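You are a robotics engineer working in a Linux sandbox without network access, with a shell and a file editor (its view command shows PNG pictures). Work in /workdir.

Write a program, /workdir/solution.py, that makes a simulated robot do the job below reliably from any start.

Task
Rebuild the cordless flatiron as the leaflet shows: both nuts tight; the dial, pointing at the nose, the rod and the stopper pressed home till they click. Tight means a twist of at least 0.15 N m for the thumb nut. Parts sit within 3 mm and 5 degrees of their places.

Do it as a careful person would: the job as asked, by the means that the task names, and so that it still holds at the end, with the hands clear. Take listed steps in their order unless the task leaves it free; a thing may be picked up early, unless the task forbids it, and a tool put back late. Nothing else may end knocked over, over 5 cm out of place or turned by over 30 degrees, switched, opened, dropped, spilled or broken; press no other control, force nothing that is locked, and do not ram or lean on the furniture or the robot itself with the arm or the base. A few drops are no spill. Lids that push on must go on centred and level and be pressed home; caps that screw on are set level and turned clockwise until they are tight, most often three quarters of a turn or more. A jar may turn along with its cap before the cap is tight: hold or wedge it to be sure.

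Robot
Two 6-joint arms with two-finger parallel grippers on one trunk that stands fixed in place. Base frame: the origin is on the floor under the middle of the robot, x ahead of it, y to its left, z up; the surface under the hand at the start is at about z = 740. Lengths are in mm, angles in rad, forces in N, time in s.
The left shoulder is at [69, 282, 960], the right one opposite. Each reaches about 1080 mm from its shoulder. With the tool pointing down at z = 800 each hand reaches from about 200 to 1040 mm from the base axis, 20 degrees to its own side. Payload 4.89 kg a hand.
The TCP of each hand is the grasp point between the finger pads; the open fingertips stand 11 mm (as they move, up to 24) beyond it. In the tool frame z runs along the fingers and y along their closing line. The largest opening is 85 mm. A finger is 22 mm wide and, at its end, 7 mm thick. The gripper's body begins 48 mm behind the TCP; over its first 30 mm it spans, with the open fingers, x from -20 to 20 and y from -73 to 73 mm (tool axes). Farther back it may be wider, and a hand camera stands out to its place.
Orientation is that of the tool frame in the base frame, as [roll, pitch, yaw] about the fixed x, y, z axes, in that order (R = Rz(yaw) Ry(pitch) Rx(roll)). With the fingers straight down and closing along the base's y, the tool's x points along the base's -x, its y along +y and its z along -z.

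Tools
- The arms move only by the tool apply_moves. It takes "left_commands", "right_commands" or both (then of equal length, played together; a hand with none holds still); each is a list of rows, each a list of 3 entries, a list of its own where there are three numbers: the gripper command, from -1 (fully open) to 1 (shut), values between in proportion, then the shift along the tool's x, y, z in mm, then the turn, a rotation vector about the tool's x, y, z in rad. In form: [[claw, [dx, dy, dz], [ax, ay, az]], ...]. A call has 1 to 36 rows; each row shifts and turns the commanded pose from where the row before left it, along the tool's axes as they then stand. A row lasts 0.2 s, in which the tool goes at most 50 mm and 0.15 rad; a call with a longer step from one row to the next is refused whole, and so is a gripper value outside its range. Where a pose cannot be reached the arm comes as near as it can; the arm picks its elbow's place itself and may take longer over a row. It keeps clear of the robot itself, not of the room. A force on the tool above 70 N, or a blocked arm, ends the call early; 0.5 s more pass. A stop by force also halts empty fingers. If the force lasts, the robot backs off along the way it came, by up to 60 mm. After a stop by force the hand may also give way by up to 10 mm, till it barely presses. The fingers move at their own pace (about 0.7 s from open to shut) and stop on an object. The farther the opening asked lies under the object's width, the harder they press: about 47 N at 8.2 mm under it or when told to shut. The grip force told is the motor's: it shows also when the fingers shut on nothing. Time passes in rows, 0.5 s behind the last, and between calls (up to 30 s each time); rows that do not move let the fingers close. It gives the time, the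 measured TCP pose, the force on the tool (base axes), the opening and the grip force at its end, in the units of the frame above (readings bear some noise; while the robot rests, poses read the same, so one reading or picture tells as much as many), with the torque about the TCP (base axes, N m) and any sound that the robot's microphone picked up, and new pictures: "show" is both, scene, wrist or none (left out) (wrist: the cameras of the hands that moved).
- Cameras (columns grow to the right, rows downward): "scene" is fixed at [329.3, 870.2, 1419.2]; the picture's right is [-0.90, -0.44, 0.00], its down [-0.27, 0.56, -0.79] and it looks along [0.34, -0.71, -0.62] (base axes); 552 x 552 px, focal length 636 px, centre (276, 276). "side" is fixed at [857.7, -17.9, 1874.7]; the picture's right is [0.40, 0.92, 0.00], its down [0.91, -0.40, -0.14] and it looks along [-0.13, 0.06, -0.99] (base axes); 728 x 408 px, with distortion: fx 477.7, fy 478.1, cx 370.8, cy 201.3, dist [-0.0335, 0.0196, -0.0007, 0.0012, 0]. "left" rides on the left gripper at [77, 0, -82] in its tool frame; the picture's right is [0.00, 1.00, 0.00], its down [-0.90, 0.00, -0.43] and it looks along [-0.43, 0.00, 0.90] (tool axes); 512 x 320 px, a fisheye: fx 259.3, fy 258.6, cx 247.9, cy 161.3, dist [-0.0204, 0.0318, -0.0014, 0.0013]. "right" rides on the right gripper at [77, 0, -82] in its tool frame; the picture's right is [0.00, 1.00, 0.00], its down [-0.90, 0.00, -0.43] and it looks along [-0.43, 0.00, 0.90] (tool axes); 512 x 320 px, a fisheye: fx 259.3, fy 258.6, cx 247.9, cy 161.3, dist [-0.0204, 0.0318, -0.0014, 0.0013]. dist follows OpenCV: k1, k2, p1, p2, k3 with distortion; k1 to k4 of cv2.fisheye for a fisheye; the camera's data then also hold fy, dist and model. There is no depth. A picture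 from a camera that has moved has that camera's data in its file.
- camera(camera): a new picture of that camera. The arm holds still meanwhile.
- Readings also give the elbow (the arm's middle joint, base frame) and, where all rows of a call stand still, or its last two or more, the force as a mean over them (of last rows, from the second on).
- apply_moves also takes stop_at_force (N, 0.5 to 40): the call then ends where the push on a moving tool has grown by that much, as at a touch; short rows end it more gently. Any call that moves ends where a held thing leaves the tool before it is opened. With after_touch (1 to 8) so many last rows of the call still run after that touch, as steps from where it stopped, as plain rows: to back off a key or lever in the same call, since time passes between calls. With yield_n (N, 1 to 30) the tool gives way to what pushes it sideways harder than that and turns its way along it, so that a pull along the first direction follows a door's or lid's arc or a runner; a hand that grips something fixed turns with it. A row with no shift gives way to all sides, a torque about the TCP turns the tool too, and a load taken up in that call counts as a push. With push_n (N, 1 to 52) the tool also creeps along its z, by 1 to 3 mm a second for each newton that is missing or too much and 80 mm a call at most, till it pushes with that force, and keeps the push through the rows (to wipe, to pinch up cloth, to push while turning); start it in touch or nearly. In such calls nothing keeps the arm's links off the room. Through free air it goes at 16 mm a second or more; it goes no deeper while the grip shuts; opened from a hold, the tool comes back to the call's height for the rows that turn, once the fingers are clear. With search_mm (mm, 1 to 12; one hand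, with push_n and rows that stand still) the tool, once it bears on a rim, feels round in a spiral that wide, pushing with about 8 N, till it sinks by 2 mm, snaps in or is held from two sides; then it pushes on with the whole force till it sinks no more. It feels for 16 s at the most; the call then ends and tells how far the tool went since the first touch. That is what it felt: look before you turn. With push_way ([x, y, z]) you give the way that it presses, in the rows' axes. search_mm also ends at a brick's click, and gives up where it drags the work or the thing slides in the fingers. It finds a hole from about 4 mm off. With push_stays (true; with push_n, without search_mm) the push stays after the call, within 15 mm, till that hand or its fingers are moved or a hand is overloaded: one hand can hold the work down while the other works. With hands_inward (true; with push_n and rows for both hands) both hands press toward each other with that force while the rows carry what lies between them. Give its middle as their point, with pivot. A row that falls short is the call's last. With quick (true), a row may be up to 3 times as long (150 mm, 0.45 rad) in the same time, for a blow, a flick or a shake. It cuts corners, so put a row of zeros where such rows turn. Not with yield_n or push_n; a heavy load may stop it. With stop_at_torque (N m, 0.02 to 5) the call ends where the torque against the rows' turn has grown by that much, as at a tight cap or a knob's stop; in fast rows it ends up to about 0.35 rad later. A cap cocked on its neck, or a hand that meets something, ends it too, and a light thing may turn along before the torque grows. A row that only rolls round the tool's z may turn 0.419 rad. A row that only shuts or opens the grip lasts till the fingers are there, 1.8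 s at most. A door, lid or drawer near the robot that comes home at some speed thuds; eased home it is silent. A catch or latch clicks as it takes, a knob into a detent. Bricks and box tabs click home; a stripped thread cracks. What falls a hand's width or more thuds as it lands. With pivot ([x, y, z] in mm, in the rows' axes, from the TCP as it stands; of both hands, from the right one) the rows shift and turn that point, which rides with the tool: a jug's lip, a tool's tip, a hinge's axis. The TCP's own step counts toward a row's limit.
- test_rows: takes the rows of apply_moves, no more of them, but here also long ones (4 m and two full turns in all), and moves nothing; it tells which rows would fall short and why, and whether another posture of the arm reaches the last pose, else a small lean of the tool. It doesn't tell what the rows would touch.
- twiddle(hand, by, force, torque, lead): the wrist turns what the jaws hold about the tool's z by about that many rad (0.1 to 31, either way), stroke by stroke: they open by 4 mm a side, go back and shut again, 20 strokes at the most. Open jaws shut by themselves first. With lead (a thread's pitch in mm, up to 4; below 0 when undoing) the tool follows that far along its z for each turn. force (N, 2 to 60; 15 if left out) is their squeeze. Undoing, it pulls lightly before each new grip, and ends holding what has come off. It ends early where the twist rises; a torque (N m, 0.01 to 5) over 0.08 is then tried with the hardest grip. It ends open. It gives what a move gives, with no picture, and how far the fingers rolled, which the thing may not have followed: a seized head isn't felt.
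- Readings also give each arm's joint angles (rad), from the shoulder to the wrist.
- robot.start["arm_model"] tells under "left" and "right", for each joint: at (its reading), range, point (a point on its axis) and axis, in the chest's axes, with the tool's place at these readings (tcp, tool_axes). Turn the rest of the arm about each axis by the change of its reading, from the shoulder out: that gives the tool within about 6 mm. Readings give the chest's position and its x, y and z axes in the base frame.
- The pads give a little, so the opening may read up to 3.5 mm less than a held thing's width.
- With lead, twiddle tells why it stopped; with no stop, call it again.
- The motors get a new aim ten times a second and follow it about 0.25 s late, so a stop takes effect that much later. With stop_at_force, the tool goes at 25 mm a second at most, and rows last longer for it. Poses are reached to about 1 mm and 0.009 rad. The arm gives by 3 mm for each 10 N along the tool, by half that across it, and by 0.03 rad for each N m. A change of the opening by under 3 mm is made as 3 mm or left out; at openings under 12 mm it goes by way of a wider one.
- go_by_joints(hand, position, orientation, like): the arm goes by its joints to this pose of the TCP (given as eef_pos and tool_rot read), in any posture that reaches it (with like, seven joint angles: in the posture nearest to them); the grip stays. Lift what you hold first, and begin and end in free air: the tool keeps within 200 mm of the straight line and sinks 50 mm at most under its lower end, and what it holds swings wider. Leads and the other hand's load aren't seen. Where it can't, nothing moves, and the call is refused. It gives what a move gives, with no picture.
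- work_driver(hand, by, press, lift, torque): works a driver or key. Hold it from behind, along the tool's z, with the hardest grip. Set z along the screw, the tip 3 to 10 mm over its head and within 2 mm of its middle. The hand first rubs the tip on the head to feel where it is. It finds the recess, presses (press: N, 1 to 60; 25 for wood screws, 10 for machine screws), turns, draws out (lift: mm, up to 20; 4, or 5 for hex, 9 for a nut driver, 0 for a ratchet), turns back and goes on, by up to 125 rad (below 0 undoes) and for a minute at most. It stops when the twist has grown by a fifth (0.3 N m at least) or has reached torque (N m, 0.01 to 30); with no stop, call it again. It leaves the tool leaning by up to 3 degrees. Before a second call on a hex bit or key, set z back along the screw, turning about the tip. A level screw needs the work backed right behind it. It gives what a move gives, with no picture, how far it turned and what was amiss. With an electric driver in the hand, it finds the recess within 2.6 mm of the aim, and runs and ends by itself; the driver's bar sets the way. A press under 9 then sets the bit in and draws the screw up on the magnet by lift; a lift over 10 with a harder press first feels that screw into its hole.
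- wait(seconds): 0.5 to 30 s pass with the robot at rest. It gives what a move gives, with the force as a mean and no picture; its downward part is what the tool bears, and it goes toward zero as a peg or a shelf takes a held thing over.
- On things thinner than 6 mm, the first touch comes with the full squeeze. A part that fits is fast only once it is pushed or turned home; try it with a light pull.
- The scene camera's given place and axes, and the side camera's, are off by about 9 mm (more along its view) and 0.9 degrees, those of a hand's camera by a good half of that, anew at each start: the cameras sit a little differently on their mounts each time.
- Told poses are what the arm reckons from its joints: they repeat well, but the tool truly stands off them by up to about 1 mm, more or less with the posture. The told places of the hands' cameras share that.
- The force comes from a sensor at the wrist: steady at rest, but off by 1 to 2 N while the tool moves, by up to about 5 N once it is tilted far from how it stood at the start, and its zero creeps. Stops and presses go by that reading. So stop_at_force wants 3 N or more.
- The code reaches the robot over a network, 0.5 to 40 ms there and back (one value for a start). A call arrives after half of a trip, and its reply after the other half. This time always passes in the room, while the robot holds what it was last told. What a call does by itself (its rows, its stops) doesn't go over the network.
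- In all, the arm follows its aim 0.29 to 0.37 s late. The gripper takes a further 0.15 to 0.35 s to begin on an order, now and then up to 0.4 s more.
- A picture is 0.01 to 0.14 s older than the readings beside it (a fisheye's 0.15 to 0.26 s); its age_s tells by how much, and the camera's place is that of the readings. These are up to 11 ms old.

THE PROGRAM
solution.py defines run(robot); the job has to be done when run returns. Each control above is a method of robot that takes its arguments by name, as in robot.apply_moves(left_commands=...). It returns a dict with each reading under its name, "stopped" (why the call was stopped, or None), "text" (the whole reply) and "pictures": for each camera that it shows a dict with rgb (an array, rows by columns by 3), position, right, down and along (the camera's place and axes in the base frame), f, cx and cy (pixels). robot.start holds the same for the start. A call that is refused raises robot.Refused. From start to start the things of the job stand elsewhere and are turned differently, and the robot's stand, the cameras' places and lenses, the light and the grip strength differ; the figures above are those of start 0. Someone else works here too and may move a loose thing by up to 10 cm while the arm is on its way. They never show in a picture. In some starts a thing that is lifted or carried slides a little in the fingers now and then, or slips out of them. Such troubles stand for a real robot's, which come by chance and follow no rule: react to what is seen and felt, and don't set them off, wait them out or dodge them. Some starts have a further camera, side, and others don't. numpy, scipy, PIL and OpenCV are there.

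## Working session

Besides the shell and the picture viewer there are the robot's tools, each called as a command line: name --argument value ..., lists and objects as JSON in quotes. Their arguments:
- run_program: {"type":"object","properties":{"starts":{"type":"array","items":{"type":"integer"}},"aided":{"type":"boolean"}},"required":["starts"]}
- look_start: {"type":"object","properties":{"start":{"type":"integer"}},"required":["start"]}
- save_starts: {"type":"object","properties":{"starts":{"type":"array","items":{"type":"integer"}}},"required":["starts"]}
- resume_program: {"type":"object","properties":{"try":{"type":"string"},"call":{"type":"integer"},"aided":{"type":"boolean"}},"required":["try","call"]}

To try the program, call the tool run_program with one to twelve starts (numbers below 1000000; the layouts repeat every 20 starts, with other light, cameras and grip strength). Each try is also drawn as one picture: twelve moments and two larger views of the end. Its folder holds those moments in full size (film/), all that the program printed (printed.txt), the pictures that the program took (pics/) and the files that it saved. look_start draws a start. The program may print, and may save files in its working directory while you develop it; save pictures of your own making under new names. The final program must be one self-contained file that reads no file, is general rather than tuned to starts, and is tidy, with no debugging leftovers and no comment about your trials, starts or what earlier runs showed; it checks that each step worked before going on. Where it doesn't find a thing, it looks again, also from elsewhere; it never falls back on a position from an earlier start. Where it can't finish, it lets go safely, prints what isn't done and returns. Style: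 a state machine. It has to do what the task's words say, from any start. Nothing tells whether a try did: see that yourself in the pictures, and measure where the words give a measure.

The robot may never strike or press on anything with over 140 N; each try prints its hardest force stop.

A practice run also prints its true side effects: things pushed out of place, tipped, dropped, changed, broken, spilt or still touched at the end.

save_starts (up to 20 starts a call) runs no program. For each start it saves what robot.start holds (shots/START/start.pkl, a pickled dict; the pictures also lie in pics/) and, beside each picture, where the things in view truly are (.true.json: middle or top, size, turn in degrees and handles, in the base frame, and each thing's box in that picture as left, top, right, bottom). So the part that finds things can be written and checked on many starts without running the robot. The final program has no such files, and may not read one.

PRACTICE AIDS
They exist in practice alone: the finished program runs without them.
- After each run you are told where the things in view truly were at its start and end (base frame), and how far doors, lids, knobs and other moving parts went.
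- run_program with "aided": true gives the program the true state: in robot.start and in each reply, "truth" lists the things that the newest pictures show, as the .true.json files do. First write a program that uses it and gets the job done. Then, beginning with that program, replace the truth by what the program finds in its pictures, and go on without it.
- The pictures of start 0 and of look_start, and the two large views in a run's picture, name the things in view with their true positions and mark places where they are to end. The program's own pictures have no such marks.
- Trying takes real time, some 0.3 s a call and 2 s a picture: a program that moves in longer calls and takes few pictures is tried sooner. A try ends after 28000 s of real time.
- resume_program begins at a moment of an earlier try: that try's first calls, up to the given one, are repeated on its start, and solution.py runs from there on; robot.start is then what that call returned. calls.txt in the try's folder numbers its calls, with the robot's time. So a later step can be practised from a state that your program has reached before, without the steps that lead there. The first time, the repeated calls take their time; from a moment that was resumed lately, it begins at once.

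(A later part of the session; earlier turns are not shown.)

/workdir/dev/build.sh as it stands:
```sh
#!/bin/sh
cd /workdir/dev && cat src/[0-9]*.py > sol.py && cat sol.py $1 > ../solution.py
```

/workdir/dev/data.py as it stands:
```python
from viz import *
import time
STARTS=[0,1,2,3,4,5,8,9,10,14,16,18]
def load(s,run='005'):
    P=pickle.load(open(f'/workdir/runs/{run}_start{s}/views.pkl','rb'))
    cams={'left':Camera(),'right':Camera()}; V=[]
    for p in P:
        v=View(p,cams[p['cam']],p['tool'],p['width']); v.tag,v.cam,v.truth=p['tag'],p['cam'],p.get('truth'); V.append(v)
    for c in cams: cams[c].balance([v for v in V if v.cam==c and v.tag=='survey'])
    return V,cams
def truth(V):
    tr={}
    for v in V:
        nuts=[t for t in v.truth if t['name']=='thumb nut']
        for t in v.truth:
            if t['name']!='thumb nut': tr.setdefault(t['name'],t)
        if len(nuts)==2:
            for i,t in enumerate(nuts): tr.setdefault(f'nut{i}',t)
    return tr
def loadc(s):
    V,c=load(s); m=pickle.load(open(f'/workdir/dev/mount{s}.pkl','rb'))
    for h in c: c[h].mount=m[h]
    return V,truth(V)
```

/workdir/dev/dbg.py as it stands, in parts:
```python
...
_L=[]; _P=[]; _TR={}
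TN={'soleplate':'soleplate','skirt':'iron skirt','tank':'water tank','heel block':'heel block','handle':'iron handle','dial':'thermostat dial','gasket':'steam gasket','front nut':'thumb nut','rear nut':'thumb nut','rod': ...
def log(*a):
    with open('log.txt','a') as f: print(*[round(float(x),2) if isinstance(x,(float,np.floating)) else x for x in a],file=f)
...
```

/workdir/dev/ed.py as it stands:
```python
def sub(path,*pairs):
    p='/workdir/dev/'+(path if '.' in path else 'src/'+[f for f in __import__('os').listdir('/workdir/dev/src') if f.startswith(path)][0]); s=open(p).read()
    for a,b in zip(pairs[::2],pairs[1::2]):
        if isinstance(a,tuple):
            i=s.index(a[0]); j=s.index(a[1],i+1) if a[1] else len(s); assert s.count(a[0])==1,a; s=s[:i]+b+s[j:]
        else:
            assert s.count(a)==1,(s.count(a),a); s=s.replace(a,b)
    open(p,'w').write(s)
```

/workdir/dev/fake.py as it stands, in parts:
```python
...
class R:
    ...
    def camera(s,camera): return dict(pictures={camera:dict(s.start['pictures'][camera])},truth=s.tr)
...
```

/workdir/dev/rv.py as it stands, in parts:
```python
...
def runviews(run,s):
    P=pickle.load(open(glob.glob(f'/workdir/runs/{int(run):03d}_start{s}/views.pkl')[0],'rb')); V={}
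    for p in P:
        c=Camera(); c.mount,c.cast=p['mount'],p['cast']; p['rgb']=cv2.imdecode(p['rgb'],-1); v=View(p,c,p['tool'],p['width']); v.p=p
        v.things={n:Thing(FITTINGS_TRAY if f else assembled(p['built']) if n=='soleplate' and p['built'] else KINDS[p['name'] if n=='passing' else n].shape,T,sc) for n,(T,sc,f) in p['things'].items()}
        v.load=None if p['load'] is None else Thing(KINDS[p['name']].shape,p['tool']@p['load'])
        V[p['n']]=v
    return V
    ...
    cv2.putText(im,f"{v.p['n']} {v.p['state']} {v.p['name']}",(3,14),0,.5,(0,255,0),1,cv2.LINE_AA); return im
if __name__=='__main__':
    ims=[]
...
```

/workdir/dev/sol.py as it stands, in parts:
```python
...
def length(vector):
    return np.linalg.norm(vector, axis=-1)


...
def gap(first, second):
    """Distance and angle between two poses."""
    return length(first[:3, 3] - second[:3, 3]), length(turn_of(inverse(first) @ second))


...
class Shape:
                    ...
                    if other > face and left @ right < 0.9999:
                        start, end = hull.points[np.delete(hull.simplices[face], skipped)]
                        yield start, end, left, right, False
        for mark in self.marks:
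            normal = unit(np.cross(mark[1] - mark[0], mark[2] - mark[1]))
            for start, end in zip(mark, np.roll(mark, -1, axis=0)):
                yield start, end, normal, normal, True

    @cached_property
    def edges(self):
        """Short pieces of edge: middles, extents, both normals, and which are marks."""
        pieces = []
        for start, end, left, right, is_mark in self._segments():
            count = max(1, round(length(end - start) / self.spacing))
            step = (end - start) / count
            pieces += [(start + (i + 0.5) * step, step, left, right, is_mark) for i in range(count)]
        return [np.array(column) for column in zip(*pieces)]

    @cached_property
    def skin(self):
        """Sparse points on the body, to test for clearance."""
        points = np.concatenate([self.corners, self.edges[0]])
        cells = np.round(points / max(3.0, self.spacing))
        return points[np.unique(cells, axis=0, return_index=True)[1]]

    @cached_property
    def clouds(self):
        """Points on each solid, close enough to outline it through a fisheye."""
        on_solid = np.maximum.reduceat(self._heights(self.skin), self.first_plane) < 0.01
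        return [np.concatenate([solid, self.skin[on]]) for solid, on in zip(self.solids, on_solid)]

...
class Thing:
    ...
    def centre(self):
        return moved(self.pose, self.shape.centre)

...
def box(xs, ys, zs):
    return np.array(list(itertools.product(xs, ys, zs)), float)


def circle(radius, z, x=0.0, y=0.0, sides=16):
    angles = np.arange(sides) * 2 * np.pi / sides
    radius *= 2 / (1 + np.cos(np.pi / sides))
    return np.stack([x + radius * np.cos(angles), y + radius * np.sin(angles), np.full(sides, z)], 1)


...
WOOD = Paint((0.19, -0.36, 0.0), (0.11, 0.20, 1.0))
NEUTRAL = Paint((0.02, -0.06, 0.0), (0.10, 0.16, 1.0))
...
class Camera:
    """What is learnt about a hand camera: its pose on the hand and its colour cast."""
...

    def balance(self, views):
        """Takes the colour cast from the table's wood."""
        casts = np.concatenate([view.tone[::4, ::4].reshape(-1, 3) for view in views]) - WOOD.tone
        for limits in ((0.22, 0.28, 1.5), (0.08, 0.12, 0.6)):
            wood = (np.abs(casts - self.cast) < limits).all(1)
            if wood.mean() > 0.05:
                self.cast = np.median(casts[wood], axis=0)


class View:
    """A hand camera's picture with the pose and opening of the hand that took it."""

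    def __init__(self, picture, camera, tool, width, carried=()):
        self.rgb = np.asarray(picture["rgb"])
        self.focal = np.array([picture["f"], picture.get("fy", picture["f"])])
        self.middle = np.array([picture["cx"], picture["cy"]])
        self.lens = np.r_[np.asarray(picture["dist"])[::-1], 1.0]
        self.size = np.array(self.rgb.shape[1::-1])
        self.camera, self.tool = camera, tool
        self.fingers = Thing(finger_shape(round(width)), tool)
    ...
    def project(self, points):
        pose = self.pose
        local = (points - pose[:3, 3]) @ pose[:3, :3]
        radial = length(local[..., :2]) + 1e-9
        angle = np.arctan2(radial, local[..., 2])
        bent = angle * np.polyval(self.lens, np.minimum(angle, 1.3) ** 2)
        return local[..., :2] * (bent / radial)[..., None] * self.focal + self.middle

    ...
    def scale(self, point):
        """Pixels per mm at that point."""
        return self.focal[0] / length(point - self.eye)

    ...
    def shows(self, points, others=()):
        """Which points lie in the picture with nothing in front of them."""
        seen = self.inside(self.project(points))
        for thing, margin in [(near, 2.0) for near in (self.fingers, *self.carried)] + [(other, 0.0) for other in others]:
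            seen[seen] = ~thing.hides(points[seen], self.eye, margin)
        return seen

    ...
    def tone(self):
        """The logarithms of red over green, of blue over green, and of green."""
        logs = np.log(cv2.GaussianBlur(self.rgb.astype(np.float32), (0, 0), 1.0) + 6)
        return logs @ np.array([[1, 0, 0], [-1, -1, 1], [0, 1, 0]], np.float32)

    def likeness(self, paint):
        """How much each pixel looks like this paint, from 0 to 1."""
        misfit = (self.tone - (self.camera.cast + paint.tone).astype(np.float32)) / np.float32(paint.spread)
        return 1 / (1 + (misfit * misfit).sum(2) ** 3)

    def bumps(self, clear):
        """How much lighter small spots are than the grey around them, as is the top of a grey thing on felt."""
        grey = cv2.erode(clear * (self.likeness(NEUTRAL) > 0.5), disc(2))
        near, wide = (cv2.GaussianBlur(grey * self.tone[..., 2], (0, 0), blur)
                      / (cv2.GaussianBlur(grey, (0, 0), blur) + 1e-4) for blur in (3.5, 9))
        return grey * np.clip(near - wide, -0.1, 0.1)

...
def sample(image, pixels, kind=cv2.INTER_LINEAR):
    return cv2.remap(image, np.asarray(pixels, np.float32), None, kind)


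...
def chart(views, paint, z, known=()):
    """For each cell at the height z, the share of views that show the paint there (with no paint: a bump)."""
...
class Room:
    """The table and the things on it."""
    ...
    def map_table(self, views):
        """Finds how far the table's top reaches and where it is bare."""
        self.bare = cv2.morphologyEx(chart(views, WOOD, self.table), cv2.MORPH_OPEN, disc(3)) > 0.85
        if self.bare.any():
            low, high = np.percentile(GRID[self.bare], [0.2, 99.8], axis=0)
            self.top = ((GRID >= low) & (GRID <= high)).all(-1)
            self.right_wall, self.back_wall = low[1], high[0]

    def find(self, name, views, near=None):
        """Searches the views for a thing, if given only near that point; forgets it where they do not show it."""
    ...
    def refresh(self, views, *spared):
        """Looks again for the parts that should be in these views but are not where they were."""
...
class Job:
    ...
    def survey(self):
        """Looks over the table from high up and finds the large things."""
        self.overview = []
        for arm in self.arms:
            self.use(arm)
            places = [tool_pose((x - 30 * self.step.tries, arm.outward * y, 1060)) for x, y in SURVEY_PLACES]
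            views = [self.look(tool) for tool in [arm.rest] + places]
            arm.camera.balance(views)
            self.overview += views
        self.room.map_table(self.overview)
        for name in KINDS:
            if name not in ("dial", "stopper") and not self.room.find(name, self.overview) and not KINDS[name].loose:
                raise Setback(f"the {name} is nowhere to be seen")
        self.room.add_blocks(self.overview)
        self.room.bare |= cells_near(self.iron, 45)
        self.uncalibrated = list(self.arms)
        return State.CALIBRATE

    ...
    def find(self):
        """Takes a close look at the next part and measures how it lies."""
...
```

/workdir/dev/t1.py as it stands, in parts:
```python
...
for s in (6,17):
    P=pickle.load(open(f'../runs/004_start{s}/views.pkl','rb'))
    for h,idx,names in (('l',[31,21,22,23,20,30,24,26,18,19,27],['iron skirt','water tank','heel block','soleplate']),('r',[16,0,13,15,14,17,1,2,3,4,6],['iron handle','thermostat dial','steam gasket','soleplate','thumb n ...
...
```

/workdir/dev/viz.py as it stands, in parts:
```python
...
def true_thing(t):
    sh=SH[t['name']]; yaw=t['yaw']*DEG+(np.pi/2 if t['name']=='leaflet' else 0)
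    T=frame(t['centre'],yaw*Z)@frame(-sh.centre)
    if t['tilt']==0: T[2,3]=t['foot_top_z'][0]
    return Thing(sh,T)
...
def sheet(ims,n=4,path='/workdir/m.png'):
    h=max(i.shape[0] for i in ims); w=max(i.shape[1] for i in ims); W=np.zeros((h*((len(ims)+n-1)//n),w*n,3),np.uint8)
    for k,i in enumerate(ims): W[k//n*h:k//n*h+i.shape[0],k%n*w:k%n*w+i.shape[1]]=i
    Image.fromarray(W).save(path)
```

View /workdir/m.png

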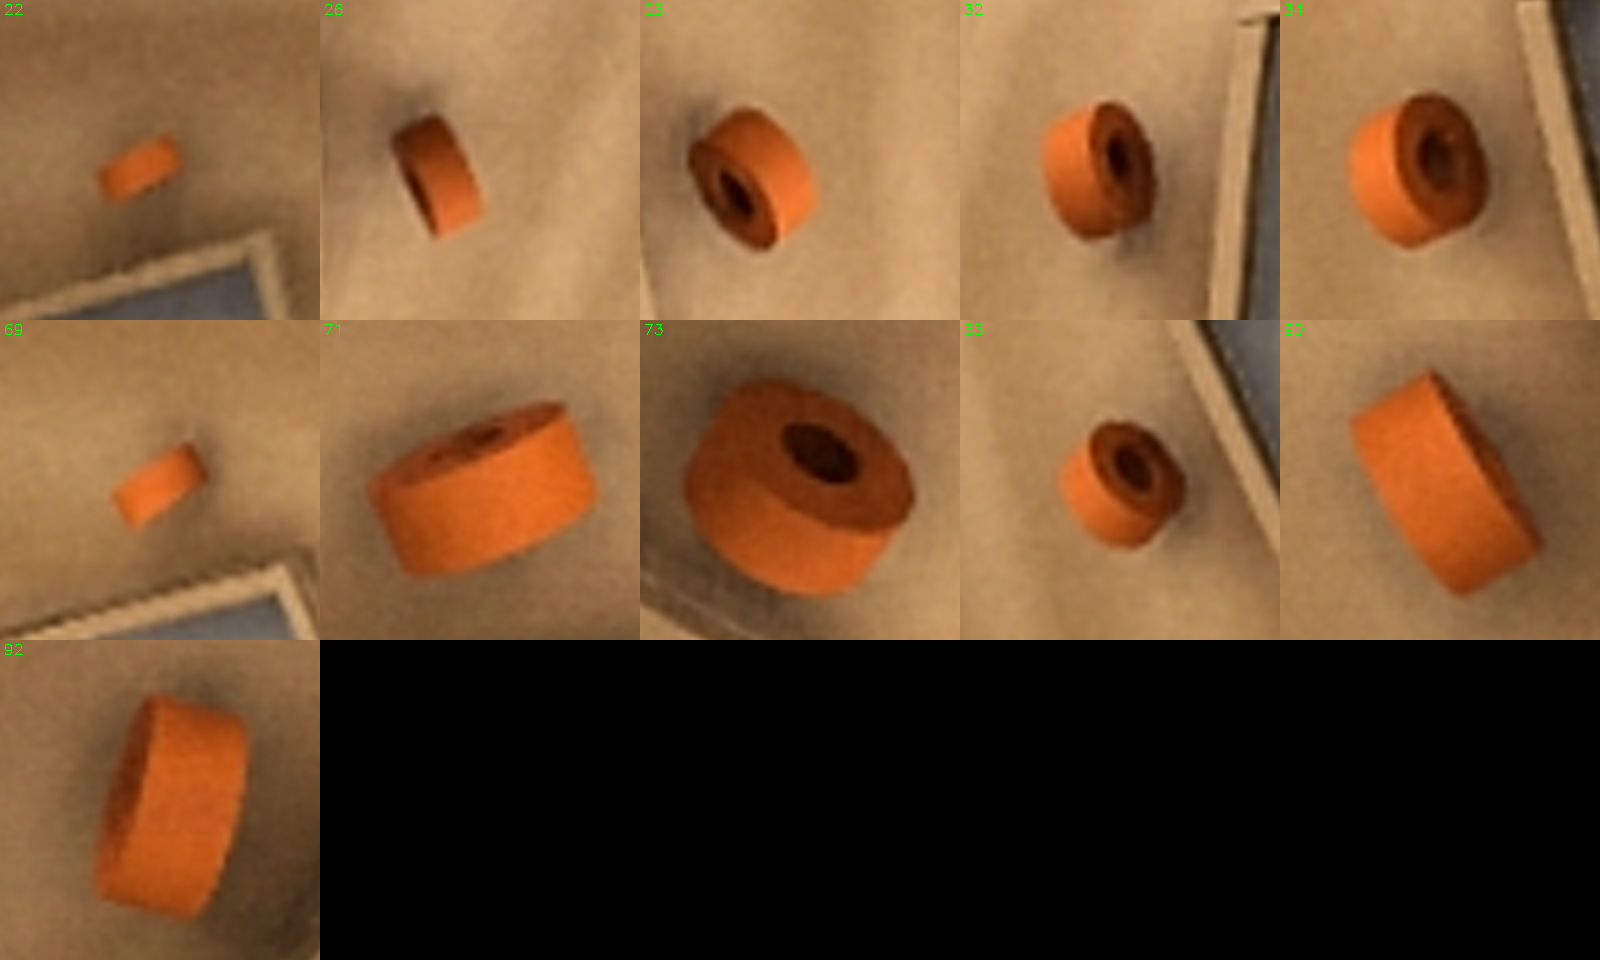

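```bash
cd /workdir/dev; export OMP_NUM_THREADS=1 OPENBLAS_NUM_THREADS=1; python - <<'E'
from rv import *
for s,nm,tn in ((100,'rod','anti'),(113,'rod','anti'),(113,'front nut','thumb'),(107,'dial','dial')):
    V=runviews(9,s); last=None
    for n,v in V.items():
        t=[(t['centre'],t['tilt']) for t in v.p['truth'] or [] if tn in t['name']]
        e=v.things.get(nm); cur=(str(t),None if e is None else tuple(e.centre.round()))
        if (t and (last is None or cur[0]!=last[0])) or (last and cur[1]!=last[1]):
            print(s,n,v.p['state'],v.p['name'],v.p['cam'][0],'true',t,'est',None if e is None else (e.centre.round(),round(e.score,2))); last=cur if t or not last else (last[0],cur[1])
E
python rv.py 9 100:492-494,504-506 113:477-479
```

```text
100 3 survey soleplate l true [([739.0, -276.0, 754.0], 84)] est None
100 24 calibrate soleplate r true [([739.0, -276.0, 754.0], 84)] est (array([718., 730., 748.]), np.float64(0.48))
100 50 find soleplate r true [([739.0, -276.0, 754.0], 84)] est (array([725., 747., 748.]), np.float64(0.48))
100 497 find rod l true [([739.0, -276.0, 754.0], 84)] est None
100 505 find rod l true [([739.0, -276.0, 754.0], 84)] est (array([720., 736., 748.]), np.float64(0.51))
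100 509 find rod l true [([739.0, -276.0, 754.0], 84)] est None
100 517 find rod l true [([739.0, -276.0, 754.0], 84)] est (array([644., 699., 748.]), np.float64(0.49))
100 521 find rod l true [([739.0, -276.0, 754.0], 84)] est None
100 529 find rod l true [([739.0, -276.0, 754.0], 84)] est (array([644., 699., 748.]), np.float64(0.47))
100 533 find rod l true [([739.0, -276.0, 754.0], 84)] est None
100 541 find rod l true [([739.0, -276.0, 754.0], 84)] est (array([644., 699., 748.]), np.float64(0.48))
100 545 find rod l true [([739.0, -276.0, 754.0], 84)] est None
100 553 find rod l true [([739.0, -276.0, 754.0], 84)] est (array([644., 698., 748.]), np.float64(0.48))
100 557 find rod l true [([739.0, -276.0, 754.0], 84)] est None
100 565 find rod l true [([739.0, -276.0, 754.0], 84)] est (array([641., 704., 748.]), np.float64(0.47))
100 569 find rod l true [([739.0, -276.0, 754.0], 84)] est None
100 573 find rod l true [([739.0, -276.0, 754.0], 84)] est (array([721., 735., 748.]), np.float64(0.37))
100 577 find rod l true [([739.0, -276.0, 754.0], 84)] est None
100 581 find rod l true [([739.0, -276.0, 754.0], 84)] est (array([615., 705., 748.]), np.float64(0.39))
100 585 find rod l true [([739.0, -276.0, 754.0], 84)] est None
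100 589 find rod l true [([739.0, -276.0, 754.0], 84)] est (array([713., 749., 748.]), np.float64(0.41))
100 593 find rod l true [([739.0, -276.0, 754.0], 84)] est None
100 606 find rod r true [([739.0, -276.0, 754.0], 84)] est (array([ 739., -276.,  754.]), np.float64(0.74))
100 626 find rod r true [([521.0, -240.0, 748.0], 84)] est (array([ 520., -240.,  748.]), 0.0)
100 637 mount rod r true [([519.0, 1.0, 904.0], 1)] est None
100 639 mount rod r true [([519.0, 191.0, 903.0], 1)] est None
100 641 mount rod r true [([571.0, 60.0, 885.0], 0)] est None
100 651 check rod r true [([571.0, 60.0, 832.0], 0)] est (array([570.,  61., 831.]), 0.0)
100 661 check rod r true [([571.0, 60.0, 831.0], 0)] est (array([571.,  60., 831.]), 0.0)
113 3 survey soleplate l true [([821.0, -316.0, 754.0], 84)] est None
113 24 calibrate soleplate r true [([821.0, -316.0, 754.0], 84)] est (array([711., 687., 748.]), np.float64(0.52))
113 50 find soleplate r true [([821.0, -316.0, 754.0], 84)] est (array([721., 691., 748.]), np.float64(0.46))
113 482 find rod l true [([821.0, -316.0, 754.0], 84)] est None
113 486 find rod l true [([821.0, -316.0, 754.0], 84)] est (array([714., 757., 748.]), np.float64(0.4))
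113 490 find rod l true [([821.0, -316.0, 754.0], 84)] est None
113 499 find rod r true [([821.0, -316.0, 754.0], 84)] est (array([ 821., -316.,  754.]), np.float64(0.71))
113 503 grip rod r true [([821.0, -316.0, 754.0], 84)] est (array([ 821., -315.,  756.]), np.float64(0.79))
113 516 find rod r true [([504.0, -244.0, 748.0], 84)] est (array([ 504., -244.,  750.]), 0.0)
113 520 grip rod r true [([504.0, -244.0, 748.0], 84)] est (array([ 503., -244.,  748.]), np.float64(0.79))
113 528 mount rod r true [([534.0, 58.0, 906.0], 1)] est None
113 530 mount rod r true [([534.0, -132.0, 905.0], 1)] est None
113 532 mount rod r true [([584.0, -2.0, 885.0], 0)] est None
113 543 check rod r true [([585.0, -2.0, 832.0], 0)] est (array([584.,  -2., 831.]), 0.0)
113 555 check rod r true [([585.0, -2.0, 831.0], 0)] est (array([584.,  -2., 831.]), 0.0)
113 3 survey soleplate l true [([714.0, -268.0, 754.0], 0), ([808.0, -388.0, 748.0], 0)] est None
113 24 calibrate soleplate r true [([714.0, -268.0, 754.0], 0), ([808.0, -388.0, 748.0], 0)] est (array([ 721., -267.,  754.]), np.float64(0.76))
113 37 calibrate soleplate l true [([714.0, -268.0, 754.0], 0), ([808.0, -388.0, 748.0], 0)] est (array([ 714., -268.,  754.]), np.float64(0.76))
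113 50 find soleplate r true [([714.0, -268.0, 754.0], 0), ([808.0, -388.0, 748.0], 0)] est (array([ 714., -268.,  753.]), np.float64(0.76))
113 278 find front nut r true [([714.0, -268.0, 754.0], 0), ([808.0, -388.0, 748.0], 0)] est None
113 282 find front nut r true [([714.0, -268.0, 754.0], 0), ([808.0, -388.0, 748.0], 0)] est (array([ 714., -268.,  754.]), np.float64(0.86))
113 296 mount front nut r true [([604.0, 58.0, 883.0], 0), ([808.0, -388.0, 748.0], 0)] est None
113 298 mount front nut r true [([654.0, -132.0, 933.0], 0), ([808.0, -388.0, 748.0], 0)] est None
113 300 mount front nut r true [([554.0, -2.0, 872.0], 0), ([808.0, -388.0, 748.0], 0)] est None
113 308 check front nut r true [([554.0, -2.0, 855.0], 0), ([808.0, -388.0, 748.0], 0)] est (array([554.,  -2., 849.]), 0.0)
113 334 check front nut r true [([554.0, -2.0, 849.0], 0), ([808.0, -388.0, 748.0], 0)] est (array([555.,  -2., 849.]), 0.0)
113 338 find rear nut r true [([554.0, -2.0, 849.0], 0), ([808.0, -388.0, 748.0], 0)] est None
113 349 mount rear nut r true [([554.0, -2.0, 849.0], 0), ([652.0, -131.0, 883.0], 0)] est None
113 351 mount rear nut r true [([554.0, -2.0, 849.0], 0), ([651.0, 59.0, 883.0], 0)] est None
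113 353 mount rear nut r true [([554.0, -2.0, 849.0], 0), ([702.0, -1.0, 872.0], 0)] est None
113 361 check rear nut r true [([555.0, -2.0, 849.0], 0), ([702.0, -1.0, 855.0], 0)] est None
113 387 check rear nut r true [([556.0, -2.0, 849.0], 0), ([703.0, -1.0, 849.0], 0)] est None
107 3 survey soleplate l true [([601.0, -143.0, 752.0], 0)] est None
107 37 calibrate soleplate l true [([601.0, -143.0, 752.0], 0)] est (array([ 601., -143.,  752.]), np.float64(0.67))
107 49 find soleplate l true [([601.0, -143.0, 752.0], 0)] est (array([ 602., -143.,  753.]), np.float64(0.67))
107 141 find dial r true [([576.0, -197.0, 752.0], 0)] est (array([ 602., -143.,  753.]), np.float64(0.67))
107 145 find dial r true [([576.0, -197.0, 752.0], 0)] est None
107 149 find dial r true [([576.0, -197.0, 752.0], 0)] est (array([ 576., -197.,  752.]), np.float64(0.69))
107 163 mount dial r true [([665.0, 221.0, 881.0], 0)] est None
107 165 mount dial r true [([715.0, 30.0, 881.0], 0)] est None
107 167 mount dial r true [([716.0, 160.0, 801.0], 0)] est None
107 178 check dial r true [([716.0, 160.0, 778.0], 0)] est (array([716., 160., 776.]), 0.0)
107 189 check dial r true [([715.0, 160.0, 777.0], 0)] est (array([715., 159., 776.]), 0.0)
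107 194 find heel block l true [([715.0, 160.0, 777.0], 0)] est None
107 223 check heel block l true [([716.0, 160.0, 777.0], 0)] est None
107 312 check front nut r true [([715.0, 160.0, 777.0], 0)] est None
```

View /workdir/m.png

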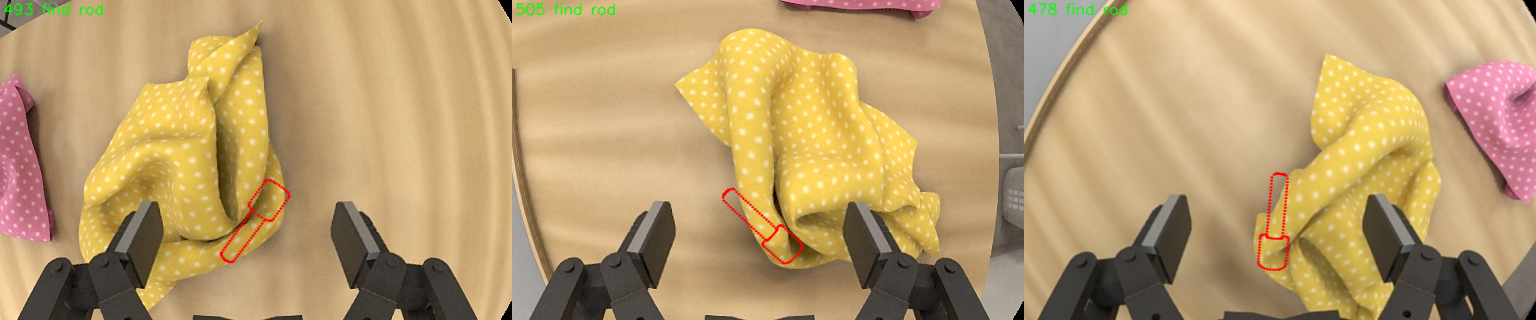

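```bash
cd /workdir/dev; export OMP_NUM_THREADS=1 OPENBLAS_NUM_THREADS=1; ls ../runs/*/views.pkl | tr '\n' ' ' | sed 's#../runs/##g; s#/views.pkl##g'; python - <<'E'
from rv import *
ims=[]
for s in (104,107,111,100):
    V=runviews(9,s); ov=[v for v in V.values() if v.p['state']=='survey']; cams={c:Camera() for c in('left','right')}
    for v in ov: v.camera=cams[v.p['cam']]
    for c in cams: cams[c].balance([v for v in ov if v.p['cam']==c]); print(s,c,cams[c].cast)
    r=Room(); r.map_table(ov)
    m=np.stack([r.bare*255,chart(ov,WOOD,740)*255,r.top*120],-1).astype(np.uint8)[::-1,::-1]
    ims+=[ov[3].rgb,ov[8].rgb,cv2.resize(m,(492,320))]
    print([np.percentile(v.rgb[...,0][v.open_pixels],[50,90]) for v in ov])
sheet(ims,3)
E
```

```text
002_start7 003_start12 004_start17 004_start6 005_start0 005_start1 005_start10 005_start14 005_start16 005_start18 005_start2 005_start3 005_start4 005_start5 005_start8 005_start9 007_start4 007_start5 008_start10 008_start16 008_start2 008_start7 009_start100 009_start101 009_start103 009_start104 009_start105 009_start106 009_start107 009_start108 009_start109 009_start111 009_start112 009_start113 104 left [ 0.03 -0.01  5.34]
104 right [-0.    0.03  5.13]
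[array([244., 255.]), array([254., 255.]), array([216., 245.]), array([224., 255.]), array([254., 255.]), array([187., 233.]), array([183., 229.]), array([172., 232.]), array([168., 227.]), array([195., 237.])]
107 left [0.   0.07 5.27]
107 right [-0.05  0.1   5.19]
[array([241., 255.]), array([244., 255.]), array([201., 243.]), array([201., 254.]), array([218., 247.]), array([216., 254.]), array([188., 243.]), array([177., 230.]), array([161., 231.]), array([189., 247.])]
111 left [ 0.   -0.01  5.05]
111 right [-0.12  0.2   5.18]
[array([208., 239.]), array([177., 203.]), array([171., 200.]), array([182., 216.]), array([169., 193.]), array([191., 219.]), array([179., 222.]), array([190., 246.]), array([174., 233.]), array([175., 223.])]
100 left [0.01 0.   5.13]
100 right [-0.02  0.05  5.15]
[array([197., 231.]), array([201., 227.]), array([176., 216.]), array([178., 223.]), array([200., 234.]), array([195., 238.]), array([186., 222.]), array([184., 240.]), array([170., 227.]), array([191., 228.])]
```

View /workdir/m.png

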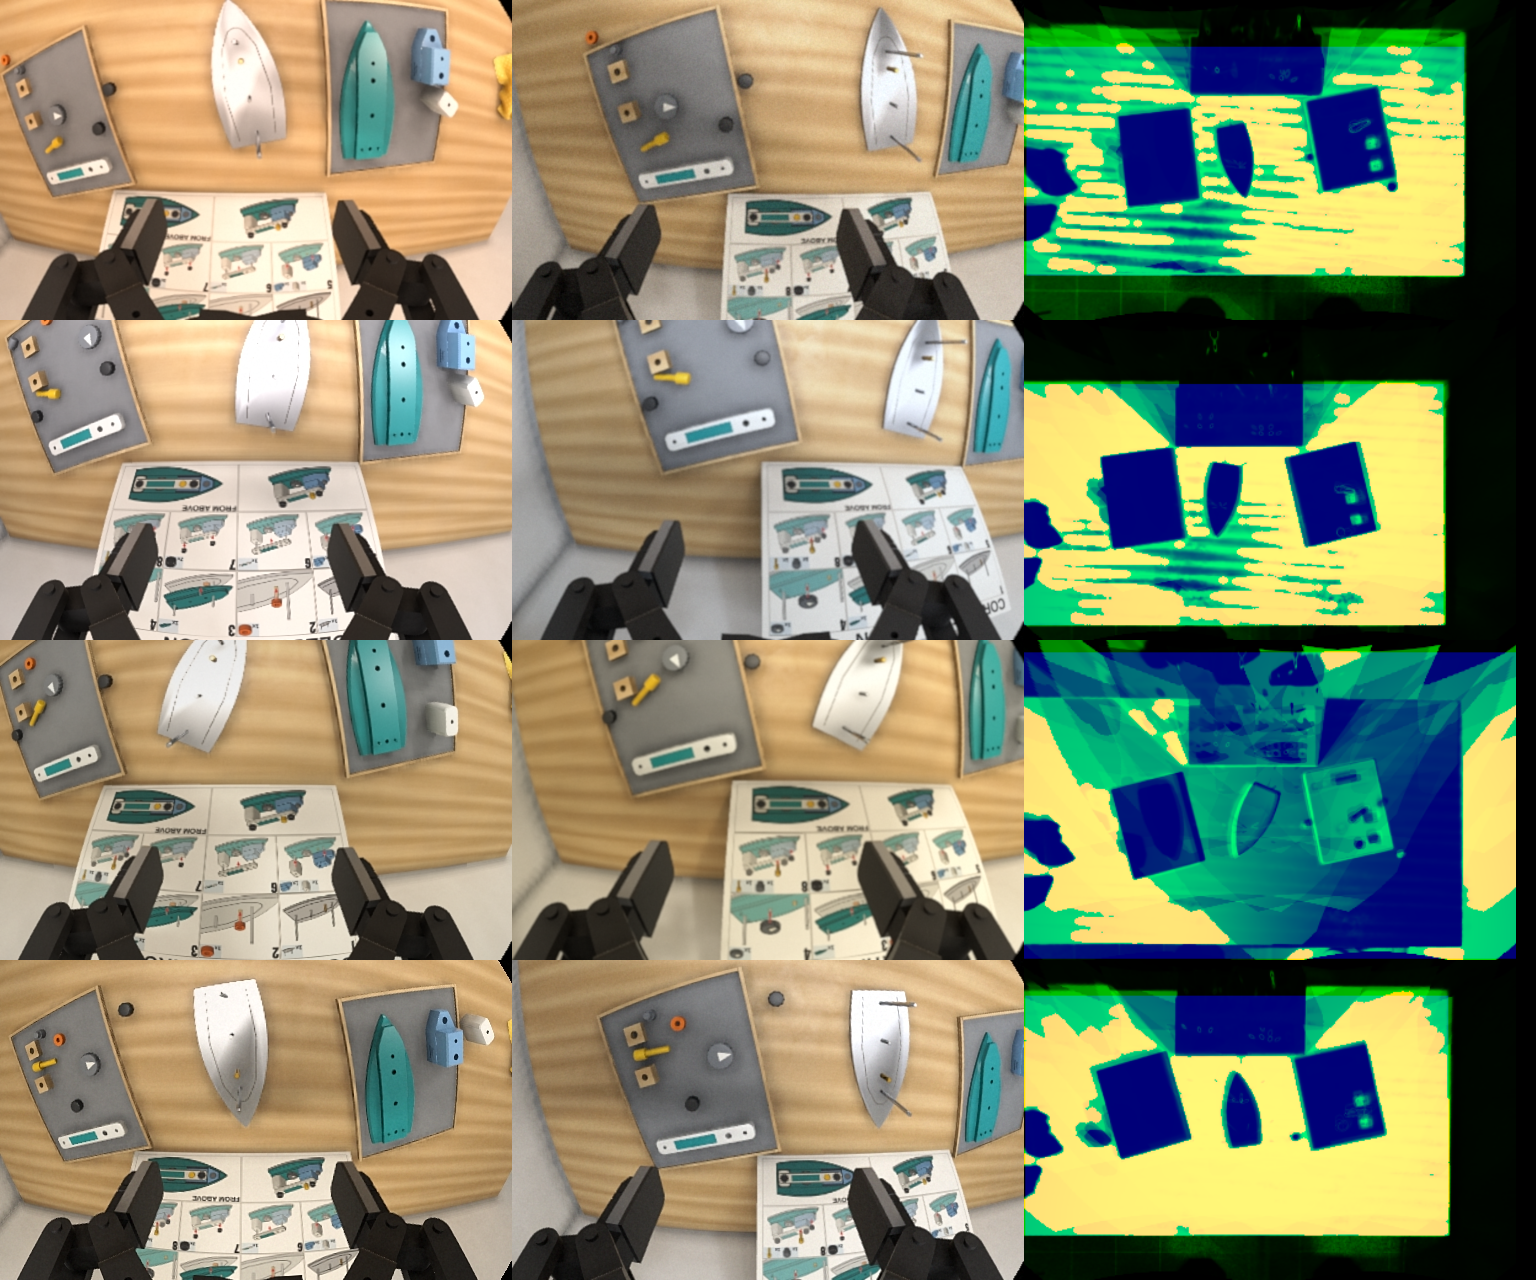

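```bash
cd /workdir/dev; export OMP_NUM_THREADS=1 OPENBLAS_NUM_THREADS=1; python - <<'E'
from rv import *
for s,c in ((104,'left'),(107,'left'),(111,'right'),(100,'left')):
    V=runviews(9,s); ov=[v for v in V.values() if v.p['state']=='survey' and v.p['cam']==c]
    P=box(np.arange(420,600,4.),np.arange(-400,400,4.),[740]); T=[];C=[]
    for v in ov:
        ok=v.shows(P); px=v.project(P[ok]).round().astype(int); T.append(v.tone[px[:,1],px[:,0]]); C.append(v.rgb[px[:,1],px[:,0]])
    T=np.concatenate(T);C=np.concatenate(C); print(s,c,np.median(T,0))
    for lo in range(100,256,20):
        m=(C[:,1]>=lo)&(C[:,1]<lo+20)
        if m.sum()>50: print('   ',lo,m.sum(),np.median(C[m],0),np.median(T[m],0)[:2])
E
```

```text
104 left [ 0.18 -0.36  5.38]
    120 76 [154.  132.  107.5] [ 0.15 -0.18]
    140 175 [174. 153. 139.] [ 0.11 -0.07]
    160 1287 [227. 172. 113.] [ 0.28 -0.41]
    180 5600 [254. 193. 126.] [ 0.26 -0.41]
    200 9627 [255. 211. 145.] [ 0.18 -0.36]
    220 5930 [255. 228. 162.] [ 0.11 -0.33]
    240 953 [255. 242. 179.] [ 0.05 -0.3 ]
107 left [ 0.16 -0.26  5.3 ]
    100 317 [126. 113. 103.] [ 0.11 -0.09]
    120 1188 [139. 132. 132.] [0.03 0.01]
    140 2544 [159. 152. 147.] [0.03 0.01]
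    160 3457 [202. 170. 131.] [ 0.19 -0.27]
    180 5420 [232. 191. 141.] [ 0.19 -0.29]
    200 5310 [249. 208. 157.] [ 0.17 -0.28]
    220 3474 [255. 228. 176.] [ 0.11 -0.25]
    240 1665 [255. 247. 197.] [ 0.03 -0.23]
111 right [ 0.2  -0.39  5.14]
    100 2228 [128. 111.  82.] [ 0.14 -0.26]
    120 2600 [153. 130.  88.] [ 0.2  -0.41]
    140 5146 [180. 150. 104.] [ 0.2  -0.39]
    160 6582 [210. 170. 112.] [ 0.21 -0.4 ]
    180 5758 [230. 188. 125.] [ 0.2  -0.39]
    200 1670 [246. 205. 139.] [ 0.18 -0.38]
    220 92 [255. 225. 157.] [ 0.12 -0.35]
100 left [ 0.2  -0.35  5.17]
    120 428 [172. 137.  88.] [ 0.22 -0.42]
    140 5563 [189. 152. 101.] [ 0.21 -0.39]
    160 11146 [208. 169. 117.] [ 0.2  -0.35]
    180 6041 [227. 187. 134.] [ 0.19 -0.33]
    200 518 [241. 202. 146.] [ 0.17 -0.32]
```

```bash
cd /workdir/dev; export OMP_NUM_THREADS=1 OPENBLAS_NUM_THREADS=1; cp -r src src_009; python - <<'E'
from ed import sub
sub('30',
('    def balance(self, views):','\n\nclass View:'),
'''    def balance(self, views, points):
        """Takes the colour cast from points that lie mostly on the table's wood."""
        pixels = [(view, *view.project(points[view.shows(points)]).astype(int).T) for view in views]
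        casts = np.concatenate([view.tone[rows, columns] for view, columns, rows in pixels]) - WOOD.tone
        burnt = np.concatenate([view.burnt[rows, columns] for view, columns, rows in pixels])
        self.cast = np.median(casts, axis=0)
        wood = (np.abs(casts - self.cast) < (0.14, 0.1, 0.6)).all(1) & ~burnt
        if wood.any():
            self.cast[:2] = np.median(casts[wood, :2], axis=0)
''',
('    def likeness(self, paint):','    def bumps'),
'''    @cached_property
    def burnt(self):
        """The pixels whose red is overexposed."""
        return cv2.blur(self.rgb[..., 0], (3, 3)) > 246

    def likeness(self, paint):
        """How much each pixel looks like this paint, from 0 to 1."""
        tone = self.tone - self.camera.cast.astype(np.float32)
        warm = np.minimum(-0.6 * tone[self.burnt, 1], WOOD.tone[0])
        tone[self.burnt, 0] = np.maximum(tone[self.burnt, 0], warm)
        tone[(self.rgb[..., 1] > 240) & (self.rgb[..., 2] > 222), :2] = NEUTRAL.tone[:2]
        misfit = (tone - np.float32(paint.tone)) / np.float32(paint.spread)
        return 1 / (1 + (misfit * misfit).sum(2) ** 3)

''')
sub('70','arm.camera.balance(views)','arm.camera.balance(views, box(range(420, 580, 5), range(-400, 400, 5), [self.room.table]))')
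E
sh build.sh dbg.py; cat > sv.py <<'E'
from rv import *
import data
ALL=[(5,s) for s in data.STARTS]+[(8,7)]+[(9,s) for s in (100,101,103,104,105,106,107,108,109,111,112,113)]
for d in sorted(glob.glob('/workdir/runs/*/views.pkl')):
    r,s=d.split('/')[-2].split('_start')
    if int(r)>9 and int(s) not in [a[1] for a in ALL]: ALL.append((int(r),int(s)))
def survey(run,s):
    cams={c:Camera() for c in('left','right')}
    if run==5:
        V=[View(p,cams[p['cam']],p['tool'],p['width']) for p in pickle.load(open(f'/workdir/runs/005_start{s}/views.pkl','rb'))]
        for v,p in zip(V,pickle.load(open(f'/workdir/runs/005_start{s}/views.pkl','rb'))): v.p=p; p['state']=p['tag']
    else: V=list(runviews(run,s).values())
    for v in V: v.camera=cams[v.p['cam']]; v.truth=v.p.get('truth') or []
    ov=[v for v in V if v.p['state']=='survey'][:10]
    for c in cams: cams[c].balance([v for v in ov if v.p['cam']==c],box(range(420, 580, 5), range(-400, 400, 5), [740]))
    return V,ov,cams
if __name__=='__main__':
    ims=[]
    for run,s in ALL[int(sys.argv[1]):]:
        V,ov,cams=survey(run,s); r=Room(); r.map_table(ov); print(s,cams['left'].cast,cams['right'].cast,r.right_wall,r.back_wall)
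        m=np.stack([r.bare*255,chart(ov,WOOD,740)*255,r.top*120],-1).astype(np.uint8)[::-1,::-1]; m=cv2.resize(m,(300,195)); cv2.putText(m,str(s),(3,14),0,.5,(255,0,0),1); ims.append(m)
    sheet(ims,5)
E
python sv.py 0
```

```text
0 [-0.08  0.07  5.09] [0.01 0.03 5.16] -580.0 1116.0
1 [0.04 0.   5.21] [-0.01  0.01  5.09] -668.0 1072.0
2 [-0.02  0.01  4.97] [ 0.01 -0.02  4.93] -720.0 988.0
3 [-0.01  0.02  5.13] [0.   0.04 5.19] -679.7760000000001 1136.0
4 [-0.02  0.    5.1 ] [-0.    0.03  5.04] -628.0 1116.0
5 [ 0.04 -0.04  5.12] [ 0.03 -0.05  5.1 ] -724.0 1120.0
8 [-0.    0.04  5.04] [0.01 0.03 4.95] -660.0 1140.0
9 [-0.05  0.09  5.07] [-0.02  0.03  5.03] -676.0 1028.0
10 [-0.01 -0.01  5.02] [-0.01 -0.01  5.14] -656.0 1024.0
14 [-0.04  0.04  5.25] [0.   0.09 5.13] -708.0 1124.0
16 [0.01 0.06 5.16] [0.04 0.04 5.11] -632.0 1132.0
18 [0.02 0.01 4.85] [-0.03  0.05  4.87] -724.0 980.0
7 [-0.05  0.05  4.93] [0.01 0.02 4.9 ] -576.0 1032.0
100 [0.01 0.01 5.17] [-0.02  0.07  5.25] -580.0 1116.0
101 [ 0.02 -0.01  5.08] [ 0.07 -0.04  4.95] -676.0 1072.0
103 [-0.01  0.06  5.15] [-0.03  0.05  5.14] -676.0 1136.0
104 [ 0.09 -0.06  5.38] [-0.02  0.06  5.29] -624.0 1094.4960000000137
105 [-0.02 -0.02  5.19] [-0.05  0.06  5.15] -728.0 1120.0
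106 [-0.06  0.04  4.97] [-0.01  0.01  5.08] -616.0 1084.0
107 [0.   0.07 5.32] [-0.06  0.13  5.39] -564.0 1020.0
108 [-0.02  0.03  5.19] [-0.02  0.04  5.08] -684.0 1140.0
109 [-0.07  0.07  5.24] [0.06 0.03 5.15] -672.0 1024.0
111 [ 0.   -0.    5.04] [ 0.02 -0.04  5.15] -616.0 1032.0
112 [0.01 0.03 5.1 ] [-0.06  0.08  5.09] -664.0 1028.0
113 [-0.02  0.04  5.3 ] [0.01 0.01 5.16] -616.0 1112.0
```

View /workdir/m.png

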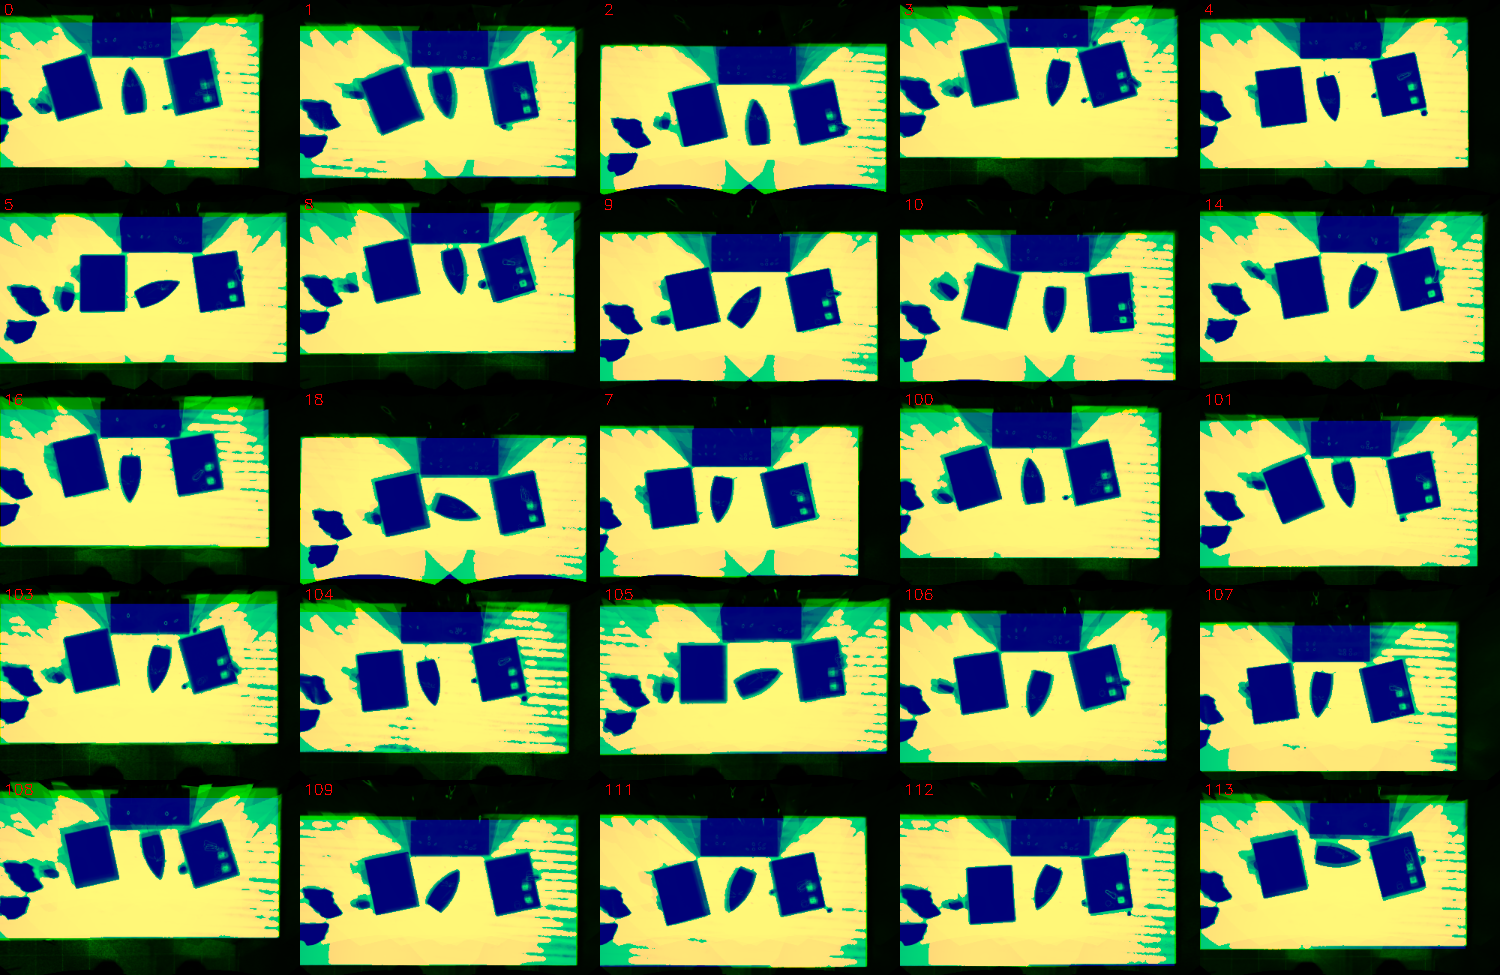

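```bash
cd /workdir/dev; export OMP_NUM_THREADS=1 OPENBLAS_NUM_THREADS=1; cat > fr.py <<'E'
# replays the close-up finds of recorded runs: fr.py run:start ... [name]
from sv import *
import time
TN={'soleplate':'soleplate','skirt':'iron skirt','tank':'water tank','heel block':'heel block','handle':'iron handle','dial':'thermostat dial','gasket':'steam gasket','front nut':'thumb nut','rear nut':'thumb nut','rod':'anti-scale rod','stopper':'filler stopper'}
def tr(v,name,c):
    t=[t for t in v.truth if t['name']==TN[name]]
    return min(t,key=lambda t:length(t['centre']-c)) if t else None
def pairs(run,s,state='find'):
    V,ov,cams=survey(run,s); room=Room(); room.map_table(ov)
    for c in cams: cams[c].mount=[v for v in V if v.p['cam']==c][-1].p['mount']
    L=[(int(l[1:l.index(']')]),l) for l in open(glob.glob(f'/workdir/runs/{run:03d}_start{s}/log.txt')[0]) if l.startswith('[')]
    for (a,l),(b,_) in itertools.pairwise(L):
        W=[v for v in V if a<v.p['n']<=b and v.p['state']==state][-2:]
        if len(W)==2 and W[0].p['name'] in W[0].things:
            room.things=dict(W[0].things); yield room,W[0].p['name'],W
if __name__=='__main__':
    names=[a for a in sys.argv[1:] if ':' not in a]
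    for a in sys.argv[1:]:
        if ':' not in a: continue
        run,ss=a.split(':')
        for s in ss.split(','):
            out=[]
            for room,name,W in pairs(int(run),int(s)):
                if names and not any(n in name for n in names): continue
                c=room.things[name].centre; t=tr(W[1],name,c) or tr(W[0],name,c); before=dict(room.things); t0=time.time()
                room.refresh(W,name); ch=[(n,room.things[n].centre.round(),round(float(room.things[n].score),2)) if n in room.things else n for n in before if n not in room.things or gap(before[n].pose,room.things[n].pose)[0]>8]
                ok=room.find(name,W,c); e=room.things.get(name); t=(tr(W[1],name,e.centre) or t) if ok else t
                bad=(not ok and t and length(t['centre']-c)<100) or (ok and (not t or length(e.centre-t['centre'])>3))
                out.append(f"{name[:4]} {e.score if ok else 0:.2f}"+(f" [n{W[1].p['n']} BAD true {t and (t['centre'],t['tilt'])} est {ok and e.centre.round()}]" if bad else '')+(f' chg{ch}' if ch else ''))
            print(s,'; '.join(out[:16]),flush=True)
E
(python fr.py 9:100,103,104,106,107,111 > /tmp/a.txt & python fr.py 9:108,112,113,105,109 > /tmp/b.txt; wait); cat /tmp/a.txt /tmp/b.txt
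```

```text
100 sole 0.64; gask 0.79; skir 0.74; dial 0.67; heel 0.75; tank 0.68; hand 0.69; fron 0.67; rear 0.61; rear 0.77; stop 0.43; stop 0.64; stop 0.54; rod 0.00; rod 0.00; rod 0.00
103 sole 0.73; gask 0.84; skir 0.70; dial 0.58; heel 0.76; tank 0.67; hand 0.79; fron 0.80; rear 0.77; rear 0.79; stop 0.46; stop 0.72; rod 0.57; rod 0.75
104 sole 0.62; gask 0.69; skir 0.77; dial 0.00 [n140 BAD true ([765.0, -254.0, 752.0], 0) est False]; heel 0.74; tank 0.71; hand 0.56; fron 0.00 [n283 BAD true ([783.0, -209.0, 754.0], 0) est False]
106 sole 0.70; gask 0.85 chg[('rod', array([ 708., -382.,  754.]), 0.5)]; skir 0.68; dial 0.60; heel 0.82; tank 0.66; hand 0.79; hand 0.76; fron 0.72; rear 0.62; stop 0.46; stop 0.66; rod 0.41; rod 0.77
107 sole 0.71; gask 0.84; skir 0.78; dial 0.00 [n143 BAD true ([576.0, -197.0, 752.0], 0) est False]; dial 0.00 [n151 BAD true ([576.0, -197.0, 752.0], 0) est False]; heel 0.77; tank 0.76; hand 0.74; fron 0.69
111 sole 0.65; sole 0.64; sole 0.67; sole 0.64; sole 0.65; sole 0.66; sole 0.66; sole 0.66; sole 0.66; sole 0.65; sole 0.66; sole 0.64
108 sole 0.71; gask 0.84 chg[('stopper', array([ 752., -304.,  755.]), 0.59)]; skir 0.74; skir 0.70; dial 0.71; heel 0.78; tank 0.66; hand 0.74; fron 0.00 [n284 BAD true ([802.0, -326.0, 754.0], 0) est False]; rear 0.67 chg[('stopper', array([ 753., -304.,  755.]), 0.46)]; stop 0.53; stop 0.48; stop 0.50; rod 0.83
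112 sole 0.63; gask 0.76; skir 0.75; skir 0.71; dial 0.00 [n148 BAD true ([610.0, -251.0, 752.0], 0) est False]; heel 0.78; tank 0.68; hand 0.73; fron 0.66; rear 0.67; stop 0.57; stop 0.65; rod 0.82
113 sole 0.68; gask 0.86; skir 0.72; dial 0.36; heel 0.55; tank 0.69; hand 0.79; fron 0.00 [n276 BAD true ([714.0, -268.0, 754.0], 0) est False]; fron 0.00 [n284 BAD true ([714.0, -268.0, 754.0], 0) est False]; rear 0.68; stop 0.62; stop 0.72; rod 0.00; rod 0.00; rod 0.55; rod 0.79
105 sole 0.68; gask 0.80; skir 0.79; skir 0.00; skir 0.00; skir 0.00; skir 0.00; skir 0.00; skir 0.00; skir 0.00; skir 0.00; skir 0.00; skir 0.00
109 sole 0.56; gask 0.76
```

```bash
cd /workdir/dev; export OMP_NUM_THREADS=1 OPENBLAS_NUM_THREADS=1; cat > z2.py <<'E'
from fr import *
ims=[]
for s in (100,103,104,106,107,108,112,113):
    seen=set(); row=[]
    for room,name,W in pairs(9,s):
        if name in('dial','front nut','stopper') and name not in seen:
            seen.add(name)
            for v in W:
                t=tr(v,name,room.things[name].centre); c=np.array(t['centre']); px=v.project(c); r_=45*v.scale(c); k=200/(2*r_)
                M=np.array([[k,0,100-k*px[0]],[0,k,80-k*px[1]]]); im=cv2.warpAffine(v.rgb,M,(200,160),flags=cv2.INTER_CUBIC)
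                top=sample(v.tone,v.project(np.r_[c[:2],t['foot_top_z'][1]])[None,None])[0,0]-v.camera.cast
                ring=np.median(sample(v.tone,v.project(circle(38,746,*c[:2]))[None])[0],0)-v.camera.cast
                cv2.putText(im,f'{s} {top[2]:.2f} {ring[2]:.2f}',(3,14),0,.5,(0,255,0),1); row.append(im)
    ims+=row+[row[0]*0]*(6-len(row))
sheet(ims,6)
E
python z2.py
```

```text
(no output)
```

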